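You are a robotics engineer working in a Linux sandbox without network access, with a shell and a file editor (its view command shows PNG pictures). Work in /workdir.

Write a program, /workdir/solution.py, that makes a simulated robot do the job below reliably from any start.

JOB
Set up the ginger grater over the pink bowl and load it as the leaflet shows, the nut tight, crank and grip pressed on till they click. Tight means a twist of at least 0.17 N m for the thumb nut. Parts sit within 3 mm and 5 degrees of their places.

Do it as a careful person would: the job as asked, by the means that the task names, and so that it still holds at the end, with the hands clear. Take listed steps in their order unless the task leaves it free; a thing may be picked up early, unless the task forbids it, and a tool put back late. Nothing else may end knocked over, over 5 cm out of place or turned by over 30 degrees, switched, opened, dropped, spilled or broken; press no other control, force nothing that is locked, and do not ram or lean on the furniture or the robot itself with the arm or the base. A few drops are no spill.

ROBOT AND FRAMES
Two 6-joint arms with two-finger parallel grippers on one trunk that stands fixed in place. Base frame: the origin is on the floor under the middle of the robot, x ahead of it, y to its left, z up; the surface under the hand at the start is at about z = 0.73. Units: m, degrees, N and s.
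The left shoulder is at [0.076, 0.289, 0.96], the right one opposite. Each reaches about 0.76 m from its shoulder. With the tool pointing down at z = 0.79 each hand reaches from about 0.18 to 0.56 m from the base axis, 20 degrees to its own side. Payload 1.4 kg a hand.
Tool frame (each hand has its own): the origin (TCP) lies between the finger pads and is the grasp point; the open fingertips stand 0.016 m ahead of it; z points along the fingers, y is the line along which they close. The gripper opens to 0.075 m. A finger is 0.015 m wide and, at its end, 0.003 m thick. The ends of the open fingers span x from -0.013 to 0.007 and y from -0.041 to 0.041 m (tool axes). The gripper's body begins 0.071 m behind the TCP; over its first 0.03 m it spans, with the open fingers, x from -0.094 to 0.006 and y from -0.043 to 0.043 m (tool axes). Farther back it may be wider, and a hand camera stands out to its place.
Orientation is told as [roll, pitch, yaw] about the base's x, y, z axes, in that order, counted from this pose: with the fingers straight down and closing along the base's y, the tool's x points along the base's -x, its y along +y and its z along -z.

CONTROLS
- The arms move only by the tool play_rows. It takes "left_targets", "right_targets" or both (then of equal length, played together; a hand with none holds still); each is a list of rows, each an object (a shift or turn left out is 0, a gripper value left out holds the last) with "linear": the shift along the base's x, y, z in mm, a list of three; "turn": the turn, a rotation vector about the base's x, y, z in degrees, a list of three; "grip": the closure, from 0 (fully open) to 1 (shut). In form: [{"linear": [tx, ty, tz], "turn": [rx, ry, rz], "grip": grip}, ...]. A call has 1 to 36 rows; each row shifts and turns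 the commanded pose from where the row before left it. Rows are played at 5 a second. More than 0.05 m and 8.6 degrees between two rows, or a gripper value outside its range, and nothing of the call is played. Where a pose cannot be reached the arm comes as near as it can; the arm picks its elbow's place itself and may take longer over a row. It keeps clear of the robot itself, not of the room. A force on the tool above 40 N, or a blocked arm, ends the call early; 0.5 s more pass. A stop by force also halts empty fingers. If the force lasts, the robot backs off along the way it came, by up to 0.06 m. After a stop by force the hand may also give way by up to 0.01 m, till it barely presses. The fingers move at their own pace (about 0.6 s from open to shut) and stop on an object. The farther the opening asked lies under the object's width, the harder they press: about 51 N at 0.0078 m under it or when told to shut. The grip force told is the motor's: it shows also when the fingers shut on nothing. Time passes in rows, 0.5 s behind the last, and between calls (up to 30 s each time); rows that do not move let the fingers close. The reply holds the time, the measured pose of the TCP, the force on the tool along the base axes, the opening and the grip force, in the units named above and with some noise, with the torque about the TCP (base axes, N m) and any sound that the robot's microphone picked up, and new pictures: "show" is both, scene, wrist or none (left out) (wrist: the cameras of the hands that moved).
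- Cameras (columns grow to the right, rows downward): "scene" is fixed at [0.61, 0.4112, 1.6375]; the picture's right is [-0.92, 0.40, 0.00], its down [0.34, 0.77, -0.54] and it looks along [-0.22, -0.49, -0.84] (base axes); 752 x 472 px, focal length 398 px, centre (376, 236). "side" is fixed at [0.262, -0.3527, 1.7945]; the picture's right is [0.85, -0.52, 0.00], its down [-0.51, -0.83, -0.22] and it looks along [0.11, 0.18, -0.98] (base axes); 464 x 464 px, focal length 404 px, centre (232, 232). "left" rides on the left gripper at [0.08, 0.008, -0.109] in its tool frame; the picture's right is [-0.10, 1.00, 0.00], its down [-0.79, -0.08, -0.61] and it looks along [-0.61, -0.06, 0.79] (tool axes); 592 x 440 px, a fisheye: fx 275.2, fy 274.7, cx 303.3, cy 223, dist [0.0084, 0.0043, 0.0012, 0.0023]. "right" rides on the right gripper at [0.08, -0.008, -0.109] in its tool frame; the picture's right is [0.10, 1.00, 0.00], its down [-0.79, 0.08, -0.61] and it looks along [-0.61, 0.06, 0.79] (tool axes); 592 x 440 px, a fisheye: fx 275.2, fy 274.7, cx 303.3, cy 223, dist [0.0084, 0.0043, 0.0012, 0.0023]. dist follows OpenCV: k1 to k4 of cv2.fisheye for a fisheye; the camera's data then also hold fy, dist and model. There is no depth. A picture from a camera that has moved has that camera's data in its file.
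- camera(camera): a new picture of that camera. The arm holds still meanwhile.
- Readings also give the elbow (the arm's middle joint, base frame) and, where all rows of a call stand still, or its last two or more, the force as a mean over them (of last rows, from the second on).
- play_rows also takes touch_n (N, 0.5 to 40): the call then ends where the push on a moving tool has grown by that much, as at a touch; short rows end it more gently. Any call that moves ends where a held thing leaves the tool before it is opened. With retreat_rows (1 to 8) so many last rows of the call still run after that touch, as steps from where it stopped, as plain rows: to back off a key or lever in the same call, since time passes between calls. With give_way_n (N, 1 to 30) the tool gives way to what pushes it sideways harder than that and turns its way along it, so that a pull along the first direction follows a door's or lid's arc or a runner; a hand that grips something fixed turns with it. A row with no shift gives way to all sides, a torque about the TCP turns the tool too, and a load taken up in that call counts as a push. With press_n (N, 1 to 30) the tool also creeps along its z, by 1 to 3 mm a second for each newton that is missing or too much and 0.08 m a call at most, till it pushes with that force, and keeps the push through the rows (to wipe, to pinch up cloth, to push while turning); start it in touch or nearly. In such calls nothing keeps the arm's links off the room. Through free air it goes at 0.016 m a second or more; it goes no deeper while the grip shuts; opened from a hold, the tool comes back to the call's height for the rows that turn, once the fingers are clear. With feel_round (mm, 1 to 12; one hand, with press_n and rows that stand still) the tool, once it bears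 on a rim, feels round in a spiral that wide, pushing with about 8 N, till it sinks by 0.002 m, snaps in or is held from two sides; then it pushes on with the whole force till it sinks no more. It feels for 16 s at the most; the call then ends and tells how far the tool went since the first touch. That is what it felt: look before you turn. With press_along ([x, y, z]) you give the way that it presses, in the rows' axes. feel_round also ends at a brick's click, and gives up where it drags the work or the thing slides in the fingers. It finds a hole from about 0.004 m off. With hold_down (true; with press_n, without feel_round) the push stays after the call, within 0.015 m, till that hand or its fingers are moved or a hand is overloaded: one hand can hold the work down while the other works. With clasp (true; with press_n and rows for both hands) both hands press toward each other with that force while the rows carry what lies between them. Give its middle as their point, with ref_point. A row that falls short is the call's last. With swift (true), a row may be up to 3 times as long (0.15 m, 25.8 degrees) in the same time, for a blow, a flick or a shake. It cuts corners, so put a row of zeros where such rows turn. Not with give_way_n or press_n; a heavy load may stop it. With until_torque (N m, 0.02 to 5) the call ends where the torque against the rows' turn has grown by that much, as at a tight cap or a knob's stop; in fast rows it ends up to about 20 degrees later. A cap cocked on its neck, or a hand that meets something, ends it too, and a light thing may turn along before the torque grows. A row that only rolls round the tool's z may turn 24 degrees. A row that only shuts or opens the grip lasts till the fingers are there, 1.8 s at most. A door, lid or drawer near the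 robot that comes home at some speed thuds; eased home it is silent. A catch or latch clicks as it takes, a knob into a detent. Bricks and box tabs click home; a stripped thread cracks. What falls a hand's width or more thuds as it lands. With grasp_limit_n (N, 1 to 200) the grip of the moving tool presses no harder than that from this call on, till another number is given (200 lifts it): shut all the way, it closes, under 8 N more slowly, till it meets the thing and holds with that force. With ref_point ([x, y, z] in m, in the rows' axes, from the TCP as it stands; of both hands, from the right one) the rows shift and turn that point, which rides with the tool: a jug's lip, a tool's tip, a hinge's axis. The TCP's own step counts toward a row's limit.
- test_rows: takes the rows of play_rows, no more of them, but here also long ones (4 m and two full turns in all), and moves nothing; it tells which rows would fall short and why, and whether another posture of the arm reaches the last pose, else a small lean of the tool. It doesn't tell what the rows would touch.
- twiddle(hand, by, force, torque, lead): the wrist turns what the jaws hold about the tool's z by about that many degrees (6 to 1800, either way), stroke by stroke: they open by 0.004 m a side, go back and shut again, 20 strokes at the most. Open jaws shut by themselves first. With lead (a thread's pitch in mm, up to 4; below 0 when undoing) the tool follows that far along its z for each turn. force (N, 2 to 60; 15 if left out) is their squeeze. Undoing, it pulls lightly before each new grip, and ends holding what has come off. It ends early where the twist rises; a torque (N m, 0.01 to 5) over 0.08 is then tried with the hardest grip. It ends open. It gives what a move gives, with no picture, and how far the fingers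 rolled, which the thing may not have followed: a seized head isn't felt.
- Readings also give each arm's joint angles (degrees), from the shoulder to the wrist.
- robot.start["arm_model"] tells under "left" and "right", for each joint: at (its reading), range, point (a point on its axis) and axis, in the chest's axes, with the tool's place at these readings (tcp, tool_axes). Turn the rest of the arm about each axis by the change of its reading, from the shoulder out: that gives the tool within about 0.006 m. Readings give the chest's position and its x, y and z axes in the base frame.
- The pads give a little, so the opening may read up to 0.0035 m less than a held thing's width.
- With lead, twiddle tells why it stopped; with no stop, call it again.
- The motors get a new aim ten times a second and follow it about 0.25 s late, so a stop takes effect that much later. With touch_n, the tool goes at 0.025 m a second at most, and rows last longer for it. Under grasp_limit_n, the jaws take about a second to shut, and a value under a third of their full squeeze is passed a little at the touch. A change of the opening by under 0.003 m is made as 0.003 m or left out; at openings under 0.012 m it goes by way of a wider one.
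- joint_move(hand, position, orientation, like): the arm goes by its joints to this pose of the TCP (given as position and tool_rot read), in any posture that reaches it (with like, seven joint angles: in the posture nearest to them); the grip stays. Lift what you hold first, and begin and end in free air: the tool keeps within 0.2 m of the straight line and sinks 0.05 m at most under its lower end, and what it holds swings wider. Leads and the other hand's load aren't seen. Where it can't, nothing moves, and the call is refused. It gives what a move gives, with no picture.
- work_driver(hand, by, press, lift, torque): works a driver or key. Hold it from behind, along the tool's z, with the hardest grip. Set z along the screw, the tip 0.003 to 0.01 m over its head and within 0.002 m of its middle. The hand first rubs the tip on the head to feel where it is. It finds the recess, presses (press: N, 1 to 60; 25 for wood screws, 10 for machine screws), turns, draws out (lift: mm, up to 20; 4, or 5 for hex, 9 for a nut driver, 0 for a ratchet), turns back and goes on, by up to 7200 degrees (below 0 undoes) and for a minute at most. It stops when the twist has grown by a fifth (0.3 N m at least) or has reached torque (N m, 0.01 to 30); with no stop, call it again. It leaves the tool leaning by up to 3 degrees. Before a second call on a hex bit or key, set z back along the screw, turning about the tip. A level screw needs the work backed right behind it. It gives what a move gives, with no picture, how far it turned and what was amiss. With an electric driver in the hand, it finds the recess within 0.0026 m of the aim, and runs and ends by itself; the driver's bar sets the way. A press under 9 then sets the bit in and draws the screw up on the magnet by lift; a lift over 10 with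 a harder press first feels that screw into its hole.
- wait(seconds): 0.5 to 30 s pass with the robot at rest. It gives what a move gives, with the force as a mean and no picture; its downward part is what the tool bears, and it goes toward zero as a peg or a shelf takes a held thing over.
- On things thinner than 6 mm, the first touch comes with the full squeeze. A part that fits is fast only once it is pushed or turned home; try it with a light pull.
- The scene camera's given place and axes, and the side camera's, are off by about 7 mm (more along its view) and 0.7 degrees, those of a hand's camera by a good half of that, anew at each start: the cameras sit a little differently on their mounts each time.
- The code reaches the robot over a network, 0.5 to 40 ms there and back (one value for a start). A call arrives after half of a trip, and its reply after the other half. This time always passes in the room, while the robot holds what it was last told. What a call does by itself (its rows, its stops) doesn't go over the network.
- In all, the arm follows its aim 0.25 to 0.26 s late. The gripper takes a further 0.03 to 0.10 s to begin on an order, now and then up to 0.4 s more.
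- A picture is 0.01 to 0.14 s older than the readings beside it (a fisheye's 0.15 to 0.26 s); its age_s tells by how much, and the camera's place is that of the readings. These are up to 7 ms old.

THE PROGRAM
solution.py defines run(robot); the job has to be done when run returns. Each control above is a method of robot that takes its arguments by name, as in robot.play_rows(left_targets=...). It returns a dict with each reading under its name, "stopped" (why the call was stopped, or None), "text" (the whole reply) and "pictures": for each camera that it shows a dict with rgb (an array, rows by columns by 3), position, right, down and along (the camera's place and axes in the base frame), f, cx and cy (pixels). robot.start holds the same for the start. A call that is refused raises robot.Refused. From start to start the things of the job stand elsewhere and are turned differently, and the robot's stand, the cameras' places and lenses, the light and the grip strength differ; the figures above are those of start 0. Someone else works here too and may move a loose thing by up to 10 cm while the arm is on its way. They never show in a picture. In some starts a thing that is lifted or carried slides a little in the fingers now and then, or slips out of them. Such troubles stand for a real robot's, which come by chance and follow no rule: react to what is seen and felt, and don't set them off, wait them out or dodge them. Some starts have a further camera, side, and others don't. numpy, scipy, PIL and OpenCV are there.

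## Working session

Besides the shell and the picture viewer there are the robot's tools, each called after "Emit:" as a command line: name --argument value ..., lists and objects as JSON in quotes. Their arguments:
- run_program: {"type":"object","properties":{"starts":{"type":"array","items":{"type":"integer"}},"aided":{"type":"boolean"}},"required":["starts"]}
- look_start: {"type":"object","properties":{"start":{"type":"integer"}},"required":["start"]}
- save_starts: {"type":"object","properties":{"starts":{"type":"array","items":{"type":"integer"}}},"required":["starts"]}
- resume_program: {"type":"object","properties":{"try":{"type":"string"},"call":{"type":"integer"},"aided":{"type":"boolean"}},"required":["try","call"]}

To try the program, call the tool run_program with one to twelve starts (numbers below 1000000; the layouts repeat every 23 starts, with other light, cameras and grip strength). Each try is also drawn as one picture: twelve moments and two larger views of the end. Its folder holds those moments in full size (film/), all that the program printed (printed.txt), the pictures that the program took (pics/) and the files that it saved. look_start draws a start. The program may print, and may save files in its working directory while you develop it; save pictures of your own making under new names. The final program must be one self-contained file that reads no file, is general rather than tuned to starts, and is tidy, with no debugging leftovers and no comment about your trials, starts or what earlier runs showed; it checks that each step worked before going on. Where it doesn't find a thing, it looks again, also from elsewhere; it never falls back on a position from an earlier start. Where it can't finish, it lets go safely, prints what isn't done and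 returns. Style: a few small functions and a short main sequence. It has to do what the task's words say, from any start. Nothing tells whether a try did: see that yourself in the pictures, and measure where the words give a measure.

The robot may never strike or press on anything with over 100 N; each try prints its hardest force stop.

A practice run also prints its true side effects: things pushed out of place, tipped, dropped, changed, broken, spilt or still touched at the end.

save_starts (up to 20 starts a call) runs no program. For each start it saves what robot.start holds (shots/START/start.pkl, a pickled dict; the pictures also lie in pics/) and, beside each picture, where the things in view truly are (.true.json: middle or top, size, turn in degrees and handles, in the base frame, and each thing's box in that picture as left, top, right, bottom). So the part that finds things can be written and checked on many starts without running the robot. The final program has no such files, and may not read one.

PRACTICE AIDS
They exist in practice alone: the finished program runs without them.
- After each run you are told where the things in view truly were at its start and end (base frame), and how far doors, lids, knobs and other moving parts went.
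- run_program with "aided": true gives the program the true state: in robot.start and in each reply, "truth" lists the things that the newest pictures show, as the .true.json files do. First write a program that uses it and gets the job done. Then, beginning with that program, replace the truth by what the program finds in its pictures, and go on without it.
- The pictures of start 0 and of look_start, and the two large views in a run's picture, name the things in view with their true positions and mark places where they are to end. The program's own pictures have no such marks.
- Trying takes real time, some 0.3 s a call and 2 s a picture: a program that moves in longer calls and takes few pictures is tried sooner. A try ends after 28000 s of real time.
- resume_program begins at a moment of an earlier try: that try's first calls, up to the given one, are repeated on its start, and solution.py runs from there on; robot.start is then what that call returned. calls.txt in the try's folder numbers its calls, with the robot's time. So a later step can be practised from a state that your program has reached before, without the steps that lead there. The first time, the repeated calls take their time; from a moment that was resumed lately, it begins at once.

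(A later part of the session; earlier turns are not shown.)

```bash
cd /workdir; cat src/15_kinematics.py src/30_parts.py
```

```text
# ---------------------------------------------------------------- the arms' geometry

SHOULDER = {"left": np.array([60.0, 300, 960]), "right": np.array([60.0, -300, 960])}
LOWEST, HIGHEST = np.array([-110, -60, 24, -86, -84, -116]), np.array([110, 114, 165, 86, 84, 116])
STIFFNESS = np.radians([86, 86, 86, 10.8, 10.8, 10.8]) * 1000


def links(side, joints):
    """The frames of the six links and of the tool."""
    a = np.moveaxis(joints, -1, 0)
    steps = [shift(*SHOULDER[side]) @ turn("z", a[0]), shift(20) @ turn("y", a[1]), shift(z=264) @ turn("y", a[2] - 90),
             shift(245, 0, 60) @ turn("y", a[3]), shift(74) @ turn("z", a[4]), turn("x", a[5]),
             turn("y", 90) @ shift(44, 0, 166.3)]
    return list(itertools.accumulate(steps, np.matmul))


def joints_for(side, tool):
    """The joint angles for tool poses, whatever their limits; the elbow comes out straight where the arm is too short."""
    wrist = tool[..., :3, 3] - tool[..., :3, :3] @ (44, 0, 166.3) - SHOULDER[side]
    heading = np.arctan2(wrist[..., 1], wrist[..., 0])
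    ahead = np.cos(heading) * tool[..., 0, 2] + np.sin(heading) * tool[..., 1, 2]
    aside = np.cos(heading)[..., None] * tool[..., 1, :3] - np.sin(heading)[..., None] * tool[..., 0, :3]
    pitch = np.arctan2(-tool[..., 2, 2], ahead)
    out, up = norm(wrist[..., :2]) - 20 - 74 * np.cos(pitch), wrist[..., 2] + 74 * np.sin(pitch)
    upper, fore = 264, math.hypot(245, 60)
    bend = np.arccos(np.clip((out ** 2 + up ** 2 - upper ** 2 - fore ** 2) / (2 * upper * fore), -1, 1))
    lean = np.arctan2(out, up) - np.arctan2(fore * np.sin(bend), upper + fore * np.cos(bend))
    elbow = bend + math.atan2(60, 245)
    return np.degrees(np.stack([heading, lean, elbow, pitch - lean - elbow + np.pi / 2,
                                np.arcsin(np.clip(aside[..., 2], -1, 1)), np.arctan2(aside[..., 0], aside[..., 1])], -1))


def slack(joints):
    """How far the joints are from their nearest limit."""
    return np.minimum(joints - LOWEST, HIGHEST - joints).min(-1)


def joint_slopes(side, joints):
    """The tool's step, in its own axes, for a degree of each joint."""
    *frames, tool = links(side, joints)
    return np.array([carry(inv(tool) @ frame)[:, axis] for frame, axis in zip(frames, (5, 4, 4, 4, 5, 3))]).T


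# ---------------------------------------------------------------- the parts

def both(half, middle=0.0):
    return middle - half, middle + half


def square(half, z, x=0.0, y=0.0):
    return both(half, x), both(half, y), z


def base_shape():
    posts = [lathe([(15.65, 2.9), (31, 2.9)], shift(60, -52.1)), lathe([(15.65, 4), (26.7, 4), (28.2, 2.5)], shift(60, 30), (1,))]
    corners = [[[94.2 * x, 64.1 * y, 9.8, -y * math.sin(a), x * math.cos(a), 0, 5.8, 0, side, 4]]
               for x, y, side in itertools.product((1, -1), repeat=3) for a in np.radians([15, 30, 45, 60, 75])]
    return Shape([box(both(100), both(69.9), (4, 15.65), 5.8), *posts], [], [ring(shift(-39, 0, 16.4), 34.8, 2.3), *corners], RED, (0, 19))


def bowl_shape():
    wall = [(0, 28), (10, 42), (22, 52), (38, 59), (60, 62)]
    shape = Shape([lathe(wall)], [lathe([(max(h, 3), r - 3) for h, r in wall] + [(99, 59)])], tint=PINK)
    flank = ring(shift(z=48), 25, 50) * (0.4, 0.4, 1, 1, 1, 1, 1, 1, 1, 2)
    shape.lines = np.vstack([ring(shift(z=60), 63.5), flank[flank[:, 8] == 1]])
    shape.half[:2] = 63.5
    return shape


def finger_shape():
    tip, middle, root = ((-5.6, 7.7), (-0.7, 1.75), 12.5), ((-26.7, 8.1), (0.2, 6.3), -14.5), ((-48.6, 8.5), (1.1, 16.7), -40)
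    shape = Shape([wedge(middle, tip), wedge(root, middle), wedge(((-66, 9), (1.5, 23), -60), root)], tint=DARK)
    shape.lines = shape.lines[shape.lines[:, 2] > -39.9]
    return shape


def pinch(point, yaw=0.0, bite=8.0, lean=0.0, tilts=range(-180, 180, 10)):
    """Tool poses that close on a point along one line, with the fingertips so far past the point."""
    return [shift(*point) @ turn("z", yaw) @ turn("x", lean) @ turn("z", flip) @ turn("y", 180 + tilt) @ shift(z=bite - 16)
            for flip in (0, 180) for tilt in tilts]


class Kind:
    """What is known of a part beforehand. It looks the same so many folds round its z, and goes into place down its z."""

    def __init__(self, shape, pinches=(), folds=1, rests=(EYE,), squeeze=200):
        self.shape, self.rests, self.squeeze = shape, np.array(rests), squeeze
        self.folds = turn("z", np.arange(folds) * 360 / folds)
        self.grasps = np.array([grasp for _, grasps in pinches for grasp in grasps])
        self.widths = np.array([width for width, grasps in pinches for _ in grasps])
        points = np.vstack([shape.corners, shape.lines[:, :3]])
        self.skin = points[np.unique((points / 14).round(), axis=0, return_index=True)[1]]


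ROUND = 24
FINGER = finger_shape()
PALM = Shape([box((-94, 6), both(43), (-85, -62)), lathe([(-200, 30), (-85, 30)], shift(-44))])
BASE = Kind(base_shape())
BOWL = Kind(bowl_shape(), [(4, pinch((59.5, 0, 52), 90, lean=8))], ROUND, squeeze=25)
COLUMN = Kind(Shape([slab(both(18), both(53), (0, 6), 8), box(both(16), both(15, 11), (3.4, 52), 2.6),
                     box(*square(10.1, (52, 67.9), y=11)), wedge(square(10.1, 67.9, y=11), square(8, 70, y=11))],
                    [lathe([(0, 4.6), (6, 4.6)], shift(y=41)), lathe([(0, 3.6), (6, 3.6)], shift(y=-41))],
                    tint=RED, tinted=(-1, 52.5)),
              [(30, pinch((0, 11, 40))), (32, pinch((0, 11, 40), 90))])
NUT = Kind(Shape([lathe([(0, 8), (6.4, 8)]), lathe([(6.4, 12.1), (19, 12.1)])], [lathe([(0, 2.9), (19, 2.9)])], tint=TAN, matt=False),
           [(24.2, pinch((0, 0, 13), bite=7))], ROUND)
BARREL = shift(z=52.3) @ turn("y", 90)
HOUSING = Kind(Shape([lathe([(-39.3, 30), (39.3, 30)], BARREL), box((-37, 34.06), both(20.9), (67.3, 97)),
                      box((-14.5, 25.6), both(17.5), (0, 21))],
                     [lathe([(-39.3, 25.76), (34, 25.76)], BARREL), lathe([(34, 8.5), (39.3, 8.5)], BARREL),
                      box((-33.9, 31), both(17.8), (83.6, 97)), box(both(28.8, -1.5), both(14.6), (52.3, 83.6)),
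                      wedge(square(12, 0, 5.5), square(10.4, 2, 5.5)), box(*square(10.4, (2, 18), 5.5))], tint=RED),
               [(41.8, pinch((0, 0, 88))), (3.1, pinch((32.5, 0, 92), 90, bite=5)), (60, pinch((0, 0, 52.3)))])
DRUM = Kind(Shape([lathe([(36.5, 28.5), (58.5, 28.5)]), lathe([(-33.4, 25.3), (36.5, 25.3)]),
                   lathe([(-44.6, 7.5), (-33.4, 7.5)]), box(*square(5.05, (-58.5, -44.6)))],
                  [lathe([(-31, 22.9), (58.5, 22.9)], creases=(1,))], [ring(shift(z=-31), 25.3)], DARK, (36, 59)),
            [(57, pinch((0, 0, 49), yaw)) for yaw in range(0, 90, 15)], 4, [shift(z=34) @ turn("y", -90)])
CRANK = Kind(Shape([box(*square(12, (0, 18))), box((12, 56), both(8), (0, 14)),
                    lathe([(0, 8), (14, 8)], shift(56)), lathe([(14, 4), (29.7, 4)], shift(56))],
                   [wedge(square(6.8, 0), square(5.3, 1.5)), box(*square(5.3, (1.5, 13)))], tint=DARK, tinted=(-1, 18.5)),
             [(14, pinch((x, 0, 7), bite=4, lean=90)) for x in (37, 42)],
             rests=[shift(z=13) @ turn("y", 5.2) @ turn("x", side) for side in (90, -90)])
GRIP = Kind(Shape([lathe([(0, 11.9), (16.4, 11.9)], creases=(0,)), lathe([(16.4, 11.9), (26.8, 12.7), (33, 9.1)], creases=(1, 2))],
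                  [lathe([(0, 5.8), (1.5, 4.2)]), lathe([(1.5, 4.2), (15, 4.2)], creases=())], tint=TAN),
            [(25, pinch((0, 0, 13), bite=7))], ROUND, [shift(z=11.9) @ turn("y", 88.5)])
HOPPER = Kind(Shape([box(both(32), both(17.55), (0, 56))], [box(both(28.9), both(14.45), (0, 56))], tint=GLASS, matt=False),
              [(35.1, pinch((0, 0, 44))), (64, pinch((0, 0, 44), 90))], 2, squeeze=20)
GINGER = Kind(Shape([lathe([(0, 11.4), (36, 11.4)])], tint=TAN), [(22.8, pinch((0, 0, 31), bite=6))], ROUND, squeeze=6)
PUSHER = Kind(Shape([box(both(28), both(13.6), (2, 45)), wedge((both(26), both(11.6), 0), (both(28), both(13.6), 2)),
                     wedge((both(28), both(13.6), 45), (both(26), both(11.6), 47)),
                     lathe([(47, 8), (56.5, 12.9), (66.8, 12.9), (69, 10)], creases=(1, 2))], tint=TAN),
              [(27.2, pinch((0, 0, 39), bite=7)), (56, pinch((0, 0, 39), 90, bite=7))], 2)
POSTS = np.array([(60, 30, 25), (60, -52.1, 25)])
POST_HOLDS = [Kind(BASE.shape, [(width, pinch(post, yaw, 5, tilts=range(-40, 41, 10))) for yaw in range(0, 180, 15)])
              for post, width in zip(POSTS, (8, 5.8))]
HUB_PRESS = Kind(CRANK.shape, [(0, pinch((0, 0, 28), yaw, 0, lean, (-15, 0, 15))) for yaw in range(0, 180, 15) for lean in (-30, -15, 0, 15, 30)])
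GRIP_CLAMP = Kind(GRIP.shape, [(47, pinch((0, 0, 9), bite=6, lean=90))])
CRADLE = Kind(Shape([box(both(45), both(34), (0, 24))], tint=TAN), folds=2)
```

```bash
cd /workdir; cat src/50_world.py src/60_arm.py
```

```text
# ---------------------------------------------------------------- where everything is

STATES, SEEN = 6 * 26, 0.55
HELD, LYING = spread(3, 6), spread(6, 6, 0.3, 0.5, 0.5, 8)


class Frame:
    """A pose that hangs on another one. One Kalman filter keeps the errors of all frames."""

    def __init__(self, parent, place, doubt):
        self.world = parent.world
        self.slot = slice(6 * len(self.world.frames), 6 * len(self.world.frames) + 6)
        self.world.frames.append(self)
        self.put(parent, place, doubt)

    @property
    def pose(self):
        return self.parent.pose @ self.place

    def own_slopes(self):
        return np.eye(6)

    def slopes(self):
        """The frame's step, in its own axes, for each of the filter's errors."""
        slopes = carry(inv(self.place)) @ self.parent.slopes()
        slopes[:, self.slot] += self.own_slopes()
        return slopes

    def slopes_from(self, other):
        return self.slopes() - carry(inv(self.pose) @ other.pose) @ other.slopes()

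    def correct(self, step):
        self.place = self.place @ from_step(step)

    def loosen(self, doubt):
        self.world.doubt[self.slot, self.slot] += doubt

    def put(self, parent, place, doubt):
        self.parent, self.place = parent, place
        self.world.doubt[self.slot] = self.world.doubt[:, self.slot] = 0
        self.world.doubt[self.slot, self.slot] = doubt

    def hang_on(self, parent):
        change = np.eye(STATES)
        change[self.slot] = self.slopes_from(parent)
        self.world.doubt = change @ self.world.doubt @ change.T
        self.parent, self.place = parent, inv(parent.pose) @ self.pose


class Thing(Frame):
    """It hangs on the world while it lies loose, on an arm while it is held, and on another thing once it is fitted.
    It is known by the sum of its sightings, each worth less than 1; the way round that it is taken to lie has a lead on the others."""

    def __init__(self, world, name, kind):
        self.name, self.kind, self.shape, self.known, self.lead = name, kind, kind.shape, 0.0, 0.0
        super().__init__(world, EYE, spread(0))

    @property
    def middle(self):
        return at(self.pose, self.shape.middle)

    @property
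    def fitted(self):
        return isinstance(self.parent, Thing)

    def in_own_axes(self, doubt):
        """Takes a doubt about the thing's middle, in the room's axes."""
        matrix = carry(inv(self.pose) @ shift(*self.middle))
        return matrix @ doubt @ matrix.T

    def loosen(self, doubt):
        super().loosen(self.in_own_axes(doubt))


class World:
    pose = EYE

    def __init__(self, robot):
        self.robot, self.world, self.frames, self.doubt = robot, self, [], np.zeros((STATES, STATES))
        self.chance, self.reply, self.clicked = np.random.default_rng(0), robot.start, False
        self.arms = self.left, self.right = Arm(self, "left"), Arm(self, "right")
        self.left.other, self.right.other = self.right, self.left
        kinds = dict(base=BASE, bowl=BOWL, drum=DRUM, cradle=CRADLE, housing=HOUSING, column=COLUMN, pusher=PUSHER,
                     crank=CRANK, ginger=GINGER, second_ginger=GINGER, nut=NUT, grip=GRIP, hopper=HOPPER)
        self.things = [Thing(self, name, kind) for name, kind in kinds.items()]
        self.__dict__.update({thing.name: thing for thing in self.things})
        self.table, self.kept, self.sighted = np.zeros((0, 2)), np.zeros((0, 4, 4)), []

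    @property
    def loose(self):
        return [thing for thing in self.things if thing.parent is self and thing is not self.cradle]

    def slopes(self):
        return np.zeros((6, STATES))

    def correct(self, errors):
        for frame in self.frames:
            frame.correct(errors[frame.slot])


def blockers_for(eye, things, arms):
    """The shapes, placed in the camera's frame, that may stand between a camera pose and some things."""
    placed = [(t.shape, t.pose) for t in things[0].world.things if t.known and t not in things and t.kind not in (CRADLE, HOPPER)]
    placed += [(shape, arm.pose @ place) for arm in arms for shape, place in arm.fingers() + [(PALM, EYE)]]
    line = np.vstack([np.linspace(eye[:3, 3], t.middle, 20) for t in things])
    cone = np.hstack([np.linspace(0, norm(t.shape.half), 20) for t in things])
    return [(shape, inv(eye) @ pose) for shape, pose in placed
            if (norm(line - at(pose, shape.middle)) - cone).min() < norm(shape.half)]


def best_fit(view, group, guess, doubt, blockers, start=None):
    """Fits from as many starts as the doubt calls for."""
    if start is not None:
        return fit(view, group, guess, doubt, start, 0, blockers)
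    steps = np.random.default_rng(0).multivariate_normal(np.zeros(6), doubt, 16, check_valid="ignore")
    starts = [guess, guess] + [guess @ from_step(step) for step in steps]
    corners = group[0][0].corners
    moves = view.project(at(np.array(starts), corners)) - view.project(at(guess, corners))
    slip, warp = np.sqrt((moves.mean(1) ** 2).mean()), moves.std(1).mean()
    fits = []
    for start, reaches in zip(starts[:int(min(2 + 3 * warp, 12))], itertools.cycle([(4, 3, 2), (8, 5, 3, 2)])):
        fits.append(fit(view, group, guess, doubt, start, min(4 * slip, 60) * (slip > 1.5), blockers, reaches))
        if fits[-1].merit > 0.88:
            break
    return max(fits, key=lambda found: found.merit)


def picture_noise(view, shape, pose):
    """What a good fit leaves in doubt, however many edges it has."""
    distance, ray, size = norm(at(pose, shape.middle)), unit(inv(pose)[:3, 3] - shape.middle), norm(shape.half)
    blur = 0.25 * distance / view.focal[0]
    noise = spread(blur + 0.003 * size, np.degrees(blur / size) + 0.1)
    noise[:3, :3] += np.outer(ray, ray) * (0.7 * blur * distance / size) ** 2
    return noise


def observe(view, thing, *company, start=None):
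    """Corrects the filter by what a picture shows of a thing, or of several as one body."""
    world, camera = thing.world, view.camera
    guess, slopes = inv(camera.pose) @ thing.pose, thing.slopes_from(camera)
    group = [(t.shape, inv(thing.pose) @ t.pose) for t in (thing, *company)]
    blockers = blockers_for(camera.pose, [thing, *company], world.arms)
    noise = picture_noise(view, thing.shape, guess) + spread(1, 0.5) * bool(company)
    doubt = slopes @ world.doubt @ slopes.T + noise
    found = best_fit(view, group, guess, doubt, blockers, start)
    if found.merit < 0.75 and not company and thing.parent in (world, camera.parent):
        upset = LYING if thing.parent is world else HELD
        second = best_fit(view, group, guess, doubt + thing.in_own_axes(upset), blockers)
        if second.merit > max(found.merit + 0.1, SEEN) + 4 / (second.support + 1):
            thing.loosen(upset)
            found, doubt = second, doubt + thing.in_own_axes(upset)
    if found.score > SEEN:
        pull = (found.information + inv(doubt)) @ to_step(inv(guess) @ found.pose)
        doubt = slopes @ world.doubt @ slopes.T + noise * (1 + 8 * max(0.85 - found.score, 0)) ** 2
        gain, left = world.doubt @ slopes.T @ inv(doubt), inv(found.information + inv(doubt))
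        world.doubt = world.doubt - gain @ (doubt - left) @ gain.T
        world.doubt = (world.doubt + world.doubt.T) / 2
        world.correct(gain @ left @ pull)
        world.correct(gain @ to_step(inv(thing.pose) @ camera.pose @ guess @ from_step(slopes @ gain @ left @ pull)))
    return found


# ---------------------------------------------------------------- moving the arms

MOUNT = {"left": from_step([80.2, 7.94, -108.6, -28.45, -31.37, 91.77]),
         "right": from_step([80.1, -7.85, -108.6, -30.56, -27.72, 81.11])}
PLAY = np.array([0.15, 0.2, 0.2, 0.7, 0.7, 0.7])
FRICTION = np.array([0.1, 0.3, 0.25, 0.2, 0.15, 0.15])


class Arm(Frame):
    """The frame of a tool. The soft joints have an aim and a reading, and truly stand an error off the reading."""

    def __init__(self, world, side):
        super().__init__(Frame(world, shift(*SHOULDER[side]), spread(4, 0.7)), EYE, spread(1, 1, 1, 2.2, 2.2, 2.7))
        self.side, self.error, self.camera = side, np.zeros(6), Frame(self, MOUNT[side], spread(0))
        self.aim = self.read = self.reading()
        self.busy, self.pinch = False, 0.0
        self.follow()

    def reading(self):
        roll, pitch, yaw = self.world.reply[self.side + "_tool_rot"]
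        position = np.multiply(self.world.reply[self.side + "_position"], 1000)
        return joints_for(self.side, shift(*position) @ turn("z", yaw) @ turn("y", pitch) @ turn("x", roll) @ turn("y", 180))

    def follow(self):
        before, self.read, self.width = self.read, self.reading(), self.world.reply[self.side + "_width"] * 1000
        self.loosen(spread(*PLAY) * min(abs(self.read - before).max() / 60, 1))
        self.correct(0)

    def own_slopes(self):
        return joint_slopes(self.side, self.read + self.error)

    def correct(self, step):
        self.error = self.error + step
        self.place = shift(*-SHOULDER[self.side]) @ links(self.side, self.read + self.error)[-1]

    def links(self, joints):
        return self.parent.pose @ shift(*-SHOULDER[self.side]) @ np.array(links(self.side, joints + self.error))

    def joints_for(self, tool):
        return joints_for(self.side, shift(*SHOULDER[self.side]) @ inv(self.parent.pose) @ tool) - self.error

    def strain(self, joints, force, point=(0, 0, 10)):
        """How far the aim has to lead the joints for a point of the tool to push with a force."""
        *frames, tool = self.links(joints)
        point = tool[..., :3, :3] @ point + tool[..., :3, 3]
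        return np.stack([(np.cross(point - frame[..., :3, 3], force) * frame[..., :3, axis]).sum(-1)
                         for frame, axis in zip(frames, (2, 1, 1, 1, 2, 0))], -1) / STIFFNESS

    def fingers(self):
        return [(FINGER, np.diag([1, side, 1, 1]) @ shift(y=self.width / 2)) for side in (1, -1)]

    @property
    def held(self):
        return next((thing for thing in self.world.things if thing.parent is self), None)


def note(world, reply):
    """Takes in what a move gave."""
    world.reply = reply
    world.clicked |= "snap" in reply["text"] or "click" in reply["text"]
    for arm in world.arms:
        arm.follow()
        arm.aim = arm.read if reply["stopped"] else arm.aim
        if (thing := arm.held) and arm.width < 0.4 * arm.pinch:
            lose(thing)
            raise Setback(f"the {thing.name} slipped out of the fingers")
    if reply["stopped"]:
        raise Setback(f"a move was stopped: {reply['stopped']}")


def rows_for(arm, path):
    tools = links(arm.side, path)[-1]
    return [dict(linear=(b - a)[:3, 3].tolist(), turn=to_step(b @ inv(a))[3:].tolist()) for a, b in zip(tools, tools[1:])]


def play(paths, **options):
    """Takes the aim of one arm, or of both, along a path of joint angles."""
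    world = next(iter(paths)).world
    rows = {arm: rows_for(arm, np.array([arm.aim, *path])) for arm, path in paths.items()}
    for first in range(0, max(map(len, rows.values())), 36):
        note(world, world.robot.play_rows(**{arm.side + "_targets": rows[arm][first:first + 36] for arm in rows}, **options))
        for arm, path in paths.items():
            arm.aim = arm.read if f"{arm.side} hand out of reach" in world.reply["text"] else path[-1]
        if "would meet" in world.reply["text"]:
            raise Blocked("the robot was in its own way")


def drive(aims, pace=1.0, still=0):
    """Moves the aim of one arm, or of both, straight to new joint angles."""
    rough = [row for arm, aim in aims.items() for row in rows_for(arm, np.linspace(arm.aim, aim, 9))]
    count = int(8 * max(max(norm(row["linear"]) / 32, norm(row["turn"]) / 6.4) for row in rough) / pace) + 1
    shares = np.minimum(np.arange(1, count + still + 1) / count, 1)
    shares -= 0.04 * np.sin(2 * np.pi * shares) + 0.015 * np.sin(4 * np.pi * shares)
    play({arm: arm.aim + np.outer(shares, aim - arm.aim) for arm, aim in aims.items()})


def set_jaws(arm, width, squeeze=200):
    rows = [dict(grip=float(np.clip(1 - width / 75, 0, 1))), {}]
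    note(arm.world, arm.world.robot.play_rows(**{arm.side + "_targets": rows}, grasp_limit_n=squeeze))


def nudge(arm, tool, pace=0.25):
    """Moves the aim by nearly as much as the tool is off a pose."""
    drive({arm: arm.aim + 0.8 * (arm.joints_for(tool) - arm.read)}, pace)


def slide(arm, way, length, push, stride=4):
    """Moves the tool along a line, pushing harder where it sticks. Tells how far it got."""
    start, trim, gone, force = arm.pose, arm.aim - arm.read, 0.0, 0.0
    while force <= push and gone < length:
        goal = arm.joints_for(shift(*way * min(gone + stride, length + 1.5)) @ start)
        drive({arm: goal + trim + arm.strain(goal, force * way)}, 0.15)
        before, gone = gone, (arm.pose - start)[:3, 3] @ way
        force = force + 1.5 if gone - before < 1.2 else max(force - 1.5, 0) if gone - before > 1.5 * stride else force
    return gone


def settle(arm, tool, tolerance=0.8, tries=4):
    for _ in range(tries):
        miss = to_step(inv(tool) @ arm.pose)
        if norm(miss[:3]) < tolerance and norm(miss[3:]) < 1.5 * tolerance:
            return
        nudge(arm, tool)


def glide(arm, tool, pace=0.3):
    """A short, straight move through free air."""
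    goal = np.clip(arm.joints_for(tool), LOWEST - 1, HIGHEST + 1)
    drive({arm: goal + FRICTION * np.tanh((goal - arm.read) / 0.3)}, pace)


def photograph(arm):
    return View(arm.world.robot.camera(camera=arm.side)["pictures"][arm.side], arm.camera)


def calibrate_camera(arm):
    """Finds how the camera sits on the hand from its picture of the open fingers."""
    view, guess = photograph(arm), inv(MOUNT[arm.side])
    doubt = carry(MOUNT[arm.side]) @ spread(4, 4, 6, 0.3, 0.3, 0.3) @ carry(MOUNT[arm.side]).T
    fits = [fit(view, arm.fingers(), guess, doubt, shift(z=z) @ guess, 24, reaches=(8, 4, 2, 2)) for z in (-10, -5, 0, 5, 10)]
    arm.camera.place, arm.lens = inv(max(fits, key=lambda found: found.merit).pose), view
```

```bash
cd /workdir; cat src/65_plan.py src/67_grasps.py
```

```text
# ---------------------------------------------------------------- keeping clear

def finger_balls():
    for z in (14.6, 9, 2, -7, -18, -32, -50):
        radius = np.interp(z, (-58, -40, -14.5, 12.5), (11.5, 8.3, 3.2, 1.4))
        for x in np.linspace(radius - 5.6 - 0.8 * max(12.5 - z, 0), 8 - radius, 4):
            yield from ((x, radius, z, radius, 0.5), (x, -radius, z, radius, -0.5))


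HAND_BALLS = np.array([*finger_balls(), *((x, y, -73, 18, 0) for x in (-80, -56, -32, -8) for y in (-29, 0, 29)),
                       (20, 0, -135, 12, 0), (50, 0, -128, 10, 0), (84, 0, -113, 21, 0), (-44, 0, -112, 32, 0), (-44, 0, -166, 38, 0),
                       (-15, 29, -54, 9, 0.5), (-15, -29, -54, 9, -0.5)])
ARM_BALLS = [(1, (0, 0, 170), 42), (1, (0, 0, 264), 52), *((2, (x, 0, 55), 45) for x in (60, 120, 180)),
             (3, (0, 0, 0), 50), (3, (70, 0, 66), 38), (3, (30, 0, 50), 38)]
TRUNK = Shape([box((-200, 154), both(440), (805, 880)), *(lathe([(860, 62), (1005, 62)], shift(60, y)) for y in (300, -300))])
FAR = 40.0


def hand_balls(tools, widths):
    centres = HAND_BALLS[:, :3] + np.multiply.outer(widths, np.outer(HAND_BALLS[:, 4], (0, 1, 0)))
    return at(tools, centres), HAND_BALLS[:, 3]


def arm_balls(arm, joints, widths, load=None):
    """Centres and radii of balls that fill the arm, and what it carries, at each set of joint angles."""
    frames = arm.links(joints)
    balls = [(at(frames[link], [centre]), [radius]) for link, centre, radius in ARM_BALLS] + [hand_balls(frames[-1], widths)]
    if load:
        balls.append((at(frames[-1] @ load.place, load.kind.skin), np.full(len(load.kind.skin), 2)))
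    return np.concatenate([centres for centres, _ in balls], -2), np.concatenate([radii for _, radii in balls])


def gap_to(placed, centres, radii):
    """For each set of balls, the least gap to any of the placed shapes."""
    points, sizes = centres.reshape(-1, 3), np.resize(radii, centres.size // 3)
    gaps = np.full(len(points), FAR)
    for shape, pose in placed:
        middle, reach = at(pose, shape.middle), abs(pose[:3, :3]) @ shape.half + FAR
        near = np.flatnonzero((abs(points[:, 0] - middle[0]) < reach[0] + sizes) & (abs(points[:, 1] - middle[1]) < reach[1] + sizes))
        local = at(inv(pose), points[near])
        gap = norm(np.maximum(abs(local - shape.middle) - shape.half, 0))
        close = gap - sizes[near] < 25
        gap[close] = np.maximum(gap[close], shape.gap(local[close]))
        gaps[near] = np.minimum(gaps[near], gap - sizes[near])
    return gaps.reshape(centres.shape[:-1]).min(-1)


def obstacles(world, *ignored):
    return [(TRUNK, EYE)] + [(t.shape, t.pose) for t in world.things if t.known and t not in ignored]


def fence_gap(world, centres, radii):
    """How far each set of balls stays within a funnel round the robot and the parts; other things may stand beyond it."""
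    inside = np.vstack([[(-300, -650), (-300, 650), (330, -480), (330, 480), (500, 0)], world.table,
                        *(t.middle[:2] for t in world.things if t.known > 1 and not len(world.table))])
    planes = ConvexHull(inside).equations
    beyond = (centres[..., :2] @ planes[:, :2].T + planes[:, 2]).max(-1)
    return (20 + 0.45 * (centres[..., 2] - TABLE) - beyond - radii).min(-1)


def gap_to_arm(arm, joints, centres, radii):
    others, sizes = arm_balls(arm, np.array(joints), arm.width)
    apart = [(cdist(centres.reshape(-1, 3), other) - sizes).min(1).reshape(len(centres), -1) for other in others]
    return (apart - radii).min((0, 2)) - 10


def clearance(arm, joints, booked=()):
    """For each set of joint angles, how far the arm and its load stay from everything, and from where the other arm will be."""
    centres, radii = arm_balls(arm, joints, arm.width, arm.held)
    return np.min([gap_to(obstacles(arm.world, arm.held), centres, radii), gap_to_arm(arm.other, [arm.other.read, *booked], centres, radii),
                   (centres[..., 2] - radii).min(1) - TABLE, fence_gap(arm.world, centres, radii) + 20], 0)


def waypoints(arm, ends):
    """Joint angles over the two ends of a way, and round about the line between them."""
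    chance = arm.world.chance
    lifts = shift(*chance.uniform(20, 160, 50) * chance.normal((0, 0, 1), (0.3, 0.3, 0), (50, 3)).T)
    lifted = arm.joints_for(lifts @ np.tile(arm.links(ends)[-1], (25, 1, 1)) @ shift(z=-chance.exponential(25, 50)))
    between = ends[0] + chance.uniform(-0.2, 1.2, (300, 1)).clip(0, 1) * (ends[1] - ends[0])
    between += chance.uniform(3, 35, (300, 1)) * chance.normal((0, -0.5, 0, 0, 0, 0), 1, (300, 6))
    return np.clip(np.vstack([lifted, between]), LOWEST + 3, HIGHEST - 3)


def route(arm, goal, margin=24):
    """Joint angles to pass through on the way to the goal."""
    ends = np.array([arm.read, goal])
    tight = clearance(arm, ends)

    def free(path):
        return clearance(arm, path) >= np.minimum((tight - 3 + margin / 40 * cdist(path, ends, "chebyshev")).min(1), margin)

    nodes = waypoints(arm, ends)
    nodes = np.vstack([ends, nodes[free(nodes)][:130]])
    lengths, tried = cdist(nodes, nodes) + 15, set()
    for _ in range(500):
        cost, toward = dijkstra(lengths, indices=1, return_predecessors=True)
        if np.isinf(cost[0]):
            break
        stops = [0]
        while stops[-1] != 1:
            stops.append(toward[stops[-1]])
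        for a, b in zip(stops, stops[1:]):
            if (a, b) not in tried and not free(np.linspace(nodes[a], nodes[b], 4 + int(norm(nodes[a] - nodes[b]) / 2.5))).all():
                lengths[[a, b]] += 3
                lengths[a, b] = lengths[b, a] = np.inf
                break
            tried.add((a, b))
        else:
            return nodes[stops[1:]]
    if margin < 10:
        raise Blocked(f"the {arm.side} arm has no free way")
    return route(arm, goal, margin - 8)


def travel(arm, goal):
    for joints in route(arm, goal):
        drive({arm: joints}, 0.7 if arm.held else 1, still=1)
        if abs(arm.read - joints).max() > 5:
            arm.aim = arm.read
            raise Blocked(f"the {arm.side} arm was held up")


def rest(arm):
    joints = np.array([math.copysign(20, SHOULDER[arm.side][1]), -10, 110, 65, 0, 0])
    if abs(arm.read - joints).max() > 3 and not arm.busy:
        travel(arm, joints)


def viewpoints(arm, target, things, across, nearest, booked):
    """Joint angles from which the arm's camera sees much of the things, looking across the given directions; best first."""
    low, high, chance = np.array([-180, 110, -180, nearest, -30, -35]), np.array([180, 180, 180, nearest + 200, -8, 35]), arm.world.chance

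    def rate(draws):
        bearing, lean, roll, distance, up, aside = (low + (high - low) * draws).T
        eyes = (shift(*target) @ turn("z", bearing) @ turn("y", lean) @ turn("z", roll)
                @ shift(z=-distance) @ turn("x", up) @ turn("y", aside))
        joints = arm.joints_for(eyes @ inv(arm.camera.place))
        marks = sum(1.5 * np.log(norm(np.cross(unit(target - eyes[:, :3, 3]), way)) + 0.1) for way in across)
        marks = marks - np.log(distance) - norm(joints - arm.read) / 400 - 99
        fine = slack(joints) > 4
        marks[fine] += 99 + np.minimum(clearance(arm, joints[fine], booked) - 24, 0)
        return marks, joints, eyes

    def seen(eye):
        lines = [visible_lines(arm.lens, [(t.shape, EYE)], inv(eye) @ t.pose, blockers_for(eye, [t], [arm.other])) for t in things]
        return sum(np.log(weights.sum() + 1) for *_, weights, _ in lines)

    draws = chance.uniform(0, 1, (4000, 6))
    draws = draws[np.argsort(-rate(draws)[0])[:30]]
    for scale in np.geomspace(0.15, 0.04, 8):
        tries = np.clip(draws + np.linspace(0, scale, 16)[:, None, None] * chance.normal(0, (0.4, 1, 0.4, 2, 3, 3), (16, 30, 6)), 0, 1)
        draws = tries[rate(tries.reshape(-1, 6))[0].reshape(16, 30).argmax(0), np.arange(30)]
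    found = [(mark + seen(eye), joints) for mark, joints, eye in zip(*rate(draws)) if mark > -14]
    return [joints for _, joints in sorted(found, key=lambda pair: -pair[0])]


def point_camera(arm, target, things=(), across=(), nearest=150, booked=()):
    for joints in viewpoints(arm, target, things, across, nearest, booked)[:5]:
        with contextlib.suppress(Blocked):
            return travel(arm, joints)
    raise Blocked(f"the {arm.side} camera finds no place to look from")


# ---------------------------------------------------------------- choosing grasps

LIFT = (0, 0, 35)


def opening(width, spare=24):
    return np.minimum(width + spare, 75)


@functools.cache
def sound_grasps(kind):
    """Which of a kind's grasps keep the rest of the hand off the part."""
    gaps = [gap_to([(kind.shape, EYE)], *hand_balls(kind.grasps @ shift(z=-back), widths))
            for back, widths in ((0, kind.widths + 6), (0, opening(kind.widths)), (15, opening(kind.widths)))]
    return np.min(gaps, 0) > 1


def elbow_room(arm, thing, joints, widths):
    """How much room the arm has round it while it handles a thing, for each set of joint angles."""
    centres, radii = arm_balls(arm, joints, widths)
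    gaps = [gap_to(obstacles(arm.world, thing), centres, radii), 4 * ((centres[..., 2] - 1.2 * radii).min(1) - TABLE),
            15 + fence_gap(arm.world, centres, radii) / 4]
    return np.min(gaps + [gap_to_arm(arm.other, [arm.other.read], centres, radii)] if arm.other.busy else gaps, 0)


def grasp_costs(arm, thing, poses, away, spare=24, push=(0, 0, 0), kind=None):
    """How awkward it is to hold the thing, by pose, fold and grasp, and to move it away so far."""
    kind = kind or thing.kind
    if len(poses) > 4:
        return np.vstack([grasp_costs(arm, thing, poses[i:i + 4], away, spare, push, kind) for i in range(0, len(poses), 4)])
    tools = (np.array(poses)[:, None] @ kind.folds)[:, :, None] @ kind.grasps
    costs = np.full(tools.shape[:3], np.inf)
    index = np.argwhere(sound_grasps(kind) & (tools[..., 2, 2] < 0.1))
    tools = tools[tuple(index.T)]
    joints = arm.joints_for(np.array([tools, tools @ shift(z=-45), shift(*away) @ tools]))
    strain = arm.strain(joints[0], push) if norm(push) else 0 * joints[0]
    room = np.minimum(slack(joints).min(0), slack(joints[0] + strain))
    keep = room > 2
    if keep.any():
        widths = np.tile(opening(kind.widths[index[keep, 2]], spare), 3)
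        gap = elbow_room(arm, thing, joints[:, keep].reshape(-1, 6), widths).reshape(3, -1).min(0)
        tilt = np.degrees(np.arccos(np.clip(-tools[keep, 2, 2], -1, 1)))
        effort = norm(strain[keep]) / 15 if norm(push) else tilt / 45
        costs[tuple(index[keep].T)] = np.where(gap > 2.5, 10 / room[keep] + 12 / np.maximum(gap, 1) + effort ** 2, np.inf)
    return costs


def best_grasp(arm, thing, kind, push=(0, 0, 0)):
    """The tool's place, and the width, to work on a fitted thing with."""
    costs = grasp_costs(arm, thing, [thing.pose], (0, 0, 0), 16, push, kind)[0]
    if np.isinf(costs.min()):
        raise Setback(f"the {arm.side} hand cannot get at the {thing.name}")
    fold, grasp = np.unravel_index(costs.argmin(), costs.shape)
    return kind.folds[fold] @ kind.grasps[grasp], kind.widths[grasp]


def on_top(world, points):
    """How far each set of points lies within the part of the table that the things stood on at first."""
    planes = ConvexHull(world.table).equations
    return -(points[..., :2] @ planes[:, :2].T + planes[:, 2]).max((-2, -1))


def free_spots(thing):
    """Random poses on the table in which a thing is well clear of all others, and of the room kept for the base."""
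    world, kind = thing.world, thing.kind
    poses = on_table(*world.chance.uniform((220, -520, -180), (560, 520, 180), (2000, 3)).T) @ kind.rests[0]
    skins = at(poses, kind.skin)
    gaps = gap_to(obstacles(world, thing) + [(BASE.shape, pose) for pose in world.kept], skins, np.zeros(len(kind.skin)))
    return poses[(gaps > 30) & (on_top(world, skins) > 15)][:min(3000 // len(kind.folds), 500)]


def next_hop(thing, goal):
    """The arm, grasp and width to pick a thing up with, and where to put it down for another grasp if that pays.
    The goal tells what each grasp costs each arm in the end."""
    arms = [arm for arm in thing.world.arms if not arm.busy]
    here = np.array([grasp_costs(arm, thing, [thing.pose], LIFT)[0] for arm in arms])
    here *= thing.world.chance.uniform(1, 1.15, here.shape)
    ahead = final = np.array([goal(arm) for arm in arms])
    if (here + final[:, None]).min() > 8:
        spots = free_spots(thing)
        there = np.hstack([[grasp_costs(arm, thing, some, LIFT).min(1) for arm in arms] for some in np.array_split(spots, 80)])
        for _ in range(3):
            via = there + (there + ahead[:, None]).min((0, 2))[:, None] + 2
            ahead = np.minimum(final, via.min(1, initial=np.inf))
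    costs = here + ahead[:, None]
    if np.isinf(costs.min()):
        raise Setback(f"no grasp suits the {thing.name}")
    index, fold, grasp = np.unravel_index(costs.argmin(), costs.shape)
    stop = spots[via[index, :, grasp].argmin()] if ahead[index, grasp] < final[index, grasp] else None
    return arms[index], thing.kind.folds[fold] @ thing.kind.grasps[grasp], thing.kind.widths[grasp], stop
```

```bash
cd /workdir; cat src/75_handle.py src/76_base.py
```

```text
# ---------------------------------------------------------------- picking up and putting down

class Seat:
    """Where a thing belongs on its host, and for how long a stretch it slides in; the first grasp may leave it short by so much."""

    def __init__(self, thing, host, place, depth, push=5, clear=20, mouth=8, short=0, handicap=0, arm=None):
        self.thing, self.host, self.place, self.depth, self.push, self.short = thing, host, place, depth, push, short
        self.clear, self.mouth, self.handicap, self.arm, self.fold = depth + clear, depth + mouth, handicap, arm, EYE

    @property
    def pose(self):
        return self.host.pose @ self.place @ self.fold

    @property
    def miss(self):
        return to_step(inv(self.pose) @ self.thing.pose)

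    def over(self, height, aside=EYE):
        """The pose of the tool that holds the thing so high over the seat."""
        return self.pose @ aside @ shift(z=height) @ inv(self.thing.place)

    def costs(self, arm):
        pose = self.pose @ shift(z=self.short)
        costs = grasp_costs(arm, self.thing, [pose], pose[:3, 2] * (self.clear - self.short), 10)[0].min(0)
        return costs + (self.handicap if self.arm in (None, arm) else np.inf)


def look(arm, *things):
    """Takes a picture, and tells whether it shows the last of the things."""
    view, world = photograph(arm), arm.world
    grater = [t for t in world.things if t is world.base or t.fitted]
    together = list(dict.fromkeys(t for t in (*things, *grater) if t in grater))
    if things[0] in grater and len(together) > 1:
        observe(view, *together)
    return [observe(view, thing).score > SEEN for thing in things][-1]


def take_hold(arm, thing, grasp, width):
    set_jaws(arm, opening(width))
    travel(arm, arm.joints_for(thing.pose @ grasp @ shift(z=-50)))
    for back in (22, 0, 0):
        if not look(arm, thing) and back and not thing.fitted:
            raise Setback(f"the {thing.name} is not where it was")
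        glide(arm, thing.pose @ grasp @ shift(z=-back))
    settle(arm, thing.pose @ grasp)
    arm.busy = True
    set_jaws(arm, 0, thing.kind.squeeze)
    if not -min(4.5, 0.75 * width) < arm.width - width < 3:
        raise Setback(f"the fingers did not close on the {thing.name}")


def pick(arm, thing, grasp, width):
    take_hold(arm, thing, grasp, width)
    thing.hang_on(arm)
    thing.loosen(spread(1.5, 3))
    arm.pinch = arm.width
    glide(arm, shift(*LIFT) @ arm.pose)
    look(arm, thing)


def let_go(arm, parent=None):
    drive({arm: arm.read}, 0.4)
    if arm.held:
        arm.held.hang_on(parent)
    arm.busy = False
    set_jaws(arm, arm.width + 14)
    glide(arm, arm.pose @ shift(z=-45))


def carry_to(arm, seat):
    """Carries the held thing to just over its seat, turned the way that suits the arm best."""
    thing = seat.thing
    poses = seat.host.pose @ seat.place @ thing.kind.folds @ shift(z=[[seat.short], [seat.clear]])
    joints = arm.joints_for(poses @ inv(thing.place))
    room, gap = slack(joints).min(0), elbow_room(arm, thing, joints[0], arm.width + 12)
    best = np.argmax(np.minimum(room, 20) + gap - norm(joints[0] - arm.read) / 20 + 10 * np.minimum(np.minimum(room, gap), 3))
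    seat.fold = thing.kind.folds[best]
    travel(arm, joints[1, best])


def set_down(arm, pose):
    thing = arm.held
    seat = Seat(thing, arm.world, pose, 0, clear=LIFT[2])
    carry_to(arm, seat)
    look(arm, thing)
    glide(arm, seat.over(18))
    nudge(arm, seat.over(14))
    slide(arm, -EYE[2, :3], 30, 1)
    let_go(arm, arm.world)
    lay_down(thing, shift(*(thing.pose - pose)[:2, 3]) @ pose, 8)


def fetch(thing, goal, pick_up=True):
    """Hands a thing on by way of the table till one grasp takes it to its goal. Tells the arm for that grasp."""
    for _ in range(6):
        locate(thing)
        arm, grasp, width, stop = next_hop(thing, goal)
        if stop is not None or pick_up:
            rest(arm.other)
            pick(arm, thing, grasp, width)
        if stop is None:
            return arm
        set_down(arm, stop)
    raise Setback(f"the {thing.name} does not get to where it is needed")


def put_aside(arm):
    """Sets the held thing down on the handiest free spot."""
    thing = arm.held
    spots = free_spots(thing)
    joints = arm.joints_for((shift(z=[[0], [LIFT[2]]]) @ spots)[:, :, None] @ thing.kind.folds @ inv(thing.place))
    room = slack(joints).min(0)
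    spot, fold = np.nonzero(room > 2)
    gap = elbow_room(arm, thing, joints[0, spot, fold], arm.width + 14)
    if not (gap > 2).any():
        raise Setback(f"there is no room to put the {thing.name} down")
    costs = 10 / room[spot, fold] + 12 / np.maximum(gap - 2, 0.01) + norm(spots[spot, :3, 3] - thing.middle) / 300
    set_down(arm, spots[spot[costs.argmin()]])


def clear_away(thing):
    spots = free_spots(thing)[:60]
    put_aside(fetch(thing, lambda arm: grasp_costs(arm, thing, spots, LIFT).min((0, 1), initial=np.inf)))


# ---------------------------------------------------------------- fitting things

def watch(seat, arms):
    return any([look(arm, seat.host, seat.thing) for arm in arms])


def frame_mouth(arm, seat):
    """Brings the other hand's camera to bear on where the thing goes in."""
    mouth = at(seat.pose, (0, 0, seat.mouth))
    across = [seat.pose[:3, 2], unit(mouth - arm.camera.pose[:3, 3])]
    if not arm.other.busy:
        with contextlib.suppress(Blocked):
            point_camera(arm.other, mouth, [seat.thing, seat.host], across, booked=[arm.joints_for(seat.over(seat.short))])
    watch(seat, [arm.other])


def enter(arm, seat, until):
    """Finds the way into the seat by light touches that spiral out from where the pictures show it."""
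    watch(seat, [arm])
    frame_mouth(arm, seat)
    glide(arm, seat.over(seat.depth + 9))
    for touch in range(16):
        if touch % 6 == 5:
            frame_mouth(arm, seat)
        aside = turn("z", 137.5 * touch) @ shift(0.55 * touch ** 0.5) @ turn("z", 1.2 * math.sin(touch) - 137.5 * touch)
        for height in (6, 4.5, 3, 1.5, 0):
            nudge(arm, seat.over(seat.depth + height, aside))
            if height == 6:
                hover = arm.aim
            if height == 6 and touch % 3 == 2 or height in (6, 3) and touch == 0:
                watch(seat, arm.world.arms)
        trim = arm.aim - arm.read
        slide(arm, -seat.pose[:3, 2], seat.miss[2] - until, 2)
        if seat.miss[2] < until + 2:
            return drive({arm: arm.read + trim}, 0.25)
        drive({arm: hover + (hover - arm.read) / 2}, 0.25)
        seat.thing.loosen(spread(0.3, 0.7))
    raise Setback(f"the {seat.thing.name} does not go in")


def insert(arm, seat):
    carry_to(arm, seat)
    enter(arm, seat, max(seat.depth - 7, 0))
    slide(arm, -seat.pose[:3, 2], seat.miss[2] + (4 if seat.push else 3 - seat.short), seat.push)
    if seat.miss[2] > seat.short + 4:
        slide(arm, seat.pose[:3, 2], seat.clear - seat.miss[2], 6)
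        raise Setback(f"the {seat.thing.name} sticks")
    let_go(arm, seat.host)
    confirm(seat)


def fit_part(seat):
    insert(fetch(seat.thing, seat.costs), seat)


def confirm(seat):
    """Takes the thing as fitted, if a camera sees it so."""
    thing, arms = seat.thing, seat.thing.world.arms
    play = spread(2, 2, 0.5, 3, 3, 0) if not seat.push else spread(0.4, 0.4, 4, 1, 1, 3) if seat.short else spread(0.4, 0.5)
    thing.put(seat.host, seat.place @ shift(z=np.clip(seat.miss[2], 0, seat.short * bool(seat.push))), play)
    seat.host.loosen(spread(0.5, 0.8) * seat.host.fitted)
    if watch(seat, arms):
        return
    for arm in [arm for arm in arms if not arm.busy] * 2:
        with contextlib.suppress(Blocked):
            rest(arm.other)
            point_camera(arm, thing.middle, [thing], [unit(thing.middle - arm.camera.pose[:3, 3])])
            if watch(seat, [arm]):
                return
    lose(thing)
    raise Setback(f"the {thing.name} is not seen in its place")


# ---------------------------------------------------------------- dragging the base to where both arms can work on it

DRAG_WAYS, DRAG_STEPS = np.exp(1j * np.radians(np.arange(0, 360, 20))), np.arange(15.0, 166, 15)
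FRICTION_RADIUS = 85


def flat(points):
    """Points on the table as complex numbers."""
    return points[..., 0] + 1j * points[..., 1]


def off_site(spot, heading):
    """Under 1 where every step of the job is in reach."""
    yaw = wrap(np.degrees(np.angle(heading)) + 108 - 0.08 * spot.imag)
    return (((spot.real - 405) / 75) ** 4 + (spot.imag / 115) ** 4 + (yaw / 17) ** 4) ** 0.25


def drags_from(spot, heading):
    """The spots and headings that the base goes through, by start, post, direction of pull and step."""
    lever = (heading[:, None] * flat(POSTS))[:, :, None, None] / DRAG_WAYS[:, None]
    angle = 2 * np.arctan(np.tan(np.angle(lever) / 2) * np.exp(-abs(lever) * DRAG_STEPS / FRICTION_RADIUS ** 2))
    return np.broadcast_arrays(spot[:, None, None, None] + np.outer(DRAG_WAYS, DRAG_STEPS),
                               heading[:, None, None, None] * np.exp(1j * (angle - np.angle(lever))))


def base_gaps(things, spot, heading, front=100):
    """The gap between the base, which may be taken to reach farther at its crank end, and each thing."""
    gaps = []
    for thing in things:
        points = np.unique((flat(at(thing.pose, thing.kind.skin)) / 8).round()) * 8
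        local = (points[abs(points - points.mean()) >= np.median(abs(points - points.mean()))] - spot[..., None]) / heading[..., None]
        gaps.append(np.maximum(np.maximum(local.real - front, -local.real - 100), abs(local.imag) - 70).min(-1))
    return np.stack(gaps, -1)


def plan_drags(world):
    """Few and short drags, each a post and a path, that bring the base on site; and the things that are in their way."""
    things = [world.cradle, world.drum] + [t for t in world.loose if t not in (world.base, world.drum)]
    spot, heading = flat(world.base.pose[None, :3, 3]), flat(world.base.pose[None, :3, 0])
    margins, tolls = np.minimum(base_gaps(things, spot, heading) - 3, 22), np.array([9, 9] + [1.3] * (len(things) - 2))
    effort, hit, plans, best = np.zeros(1), np.zeros((1, len(things)), bool), [[]], (np.inf,)
    for depth in range(7):
        cramped, off = hit | (base_gaps(things, spot, heading, 165) < np.where(tolls < 9, 22, margins)), off_site(spot, heading)
        totals = effort + cramped @ tolls + off + 20 * np.maximum(off - (0.7 if depth else 1), 0)
        if totals.min() < best[0]:
            best = totals.min(), plans[totals.argmin()], list(itertools.compress(things[2:], cramped[totals.argmin(), 2:]))
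        if best[0] < effort.min() + 1.5:
            break
        spots, headings = drags_from(spot, heading)
        corners = spots[..., None] + headings[..., None] * (95 + 65j, 95 - 65j, -95 + 65j, -95 - 65j)
        posts = spots + headings * flat(POSTS)[:, None, None]
        risks = (np.maximum(-on_top(world, np.stack([corners.real, corners.imag], -1)) - 10, 0)
                 + np.maximum(np.hypot(posts.real - 60, abs(posts.imag) - 300) - 580, 0) / 10 + np.maximum(270 - posts.real, 0) / 10)
        efforts = effort[:, None, None, None] + 1 + (DRAG_STEPS / 200) ** 2 + risks.cumsum(-1) / 10
        hits = hit[:, None, None, None] | np.logical_or.accumulate(base_gaps(things, spots, headings) < margins, -2)
        order = np.argsort((efforts + hits @ tolls + 0.6 * off_site(spots, headings)).ravel())[:20000]
        cells = (spots.ravel()[order] / 25).round() + 100 * (np.angle(headings.ravel()[order]) * 4).round()
        kept = np.unravel_index(order[np.sort(np.unique(cells, return_index=True)[1])[:200]], spots.shape)
        plans = [plans[i] + [(post, spots[i, post, way, :step + 1], headings[i, post, way, :step + 1])] for i, post, way, step in zip(*kept)]
        spot, heading, effort, hit = spots[kept], headings[kept], efforts[kept], hits[kept]
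    return best[1:]


def haul(arm, moves, way):
    """Takes the tool along a level path, leaning on the arm's springs as hard as the base's friction calls for."""
    start, force = arm.pose, 9 * way
    for move in moves:
        goal = arm.joints_for(shift(*move) @ start)
        for _ in range(14):
            drive({arm: goal + arm.strain(goal, force)}, 0.2)
            lag = (move + (start - arm.pose)[:3, 3]) * (1, 1, 0)
            if norm(force) > 32:
                raise Setback("the base does not slide")
            force = force + 0.1 * lag
            if norm(lag) < 11:
                break


def drag(world, post, spots, headings):
    base, kind = world.base, POST_HOLDS[post]
    moves = at(on_table(spots.real, spots.imag, np.angle(headings, deg=True)), [POSTS[post]])[:, 0] - at(base.pose, POSTS[post])
    moves[:, 2], way = 0, unit([spots[-1].real - base.pose[0, 3], spots[-1].imag - base.pose[1, 3], 0])
    costs = {arm: grasp_costs(arm, base, [base.pose, shift(*moves[-1]) @ base.pose], (0, 0, 0), 24, 20 * way, kind).max(0)[0]
             - abs((base.pose @ kind.grasps)[:, :3, 1] @ way) for arm in world.arms}
    arm = min(costs, key=lambda arm: costs[arm].min())
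    if np.isinf(costs[arm].min()):
        raise Setback("no grasp suits the base")
    rest(arm.other)
    take_hold(arm, base, shift(z=-2.5) @ kind.grasps[costs[arm].argmin()], kind.widths[0])
    try:
        haul(arm, moves, way)
        lay_down(base, on_table(spots[-1].real, spots[-1].imag, np.angle(headings[-1], deg=True)), 15)
    finally:
        let_go(arm)


def site_base(world):
    for _ in range(20):
        locate(world.base)
        drags, in_the_way = plan_drags(world)
        path = [world.base.pose, *(on_table(s.real, s.imag, np.angle(h, deg=True)) for _, *way in drags for s, h in zip(*way))]
        world.kept = np.array([*path, path[-1] @ shift(90), path[-1] @ shift(-40)])
        if in_the_way:
            clear_away(in_the_way[0])
        elif drags:
            drag(world, *drags[0])
        else:
            return
    raise Setback("the base does not get to where both arms reach it")
```

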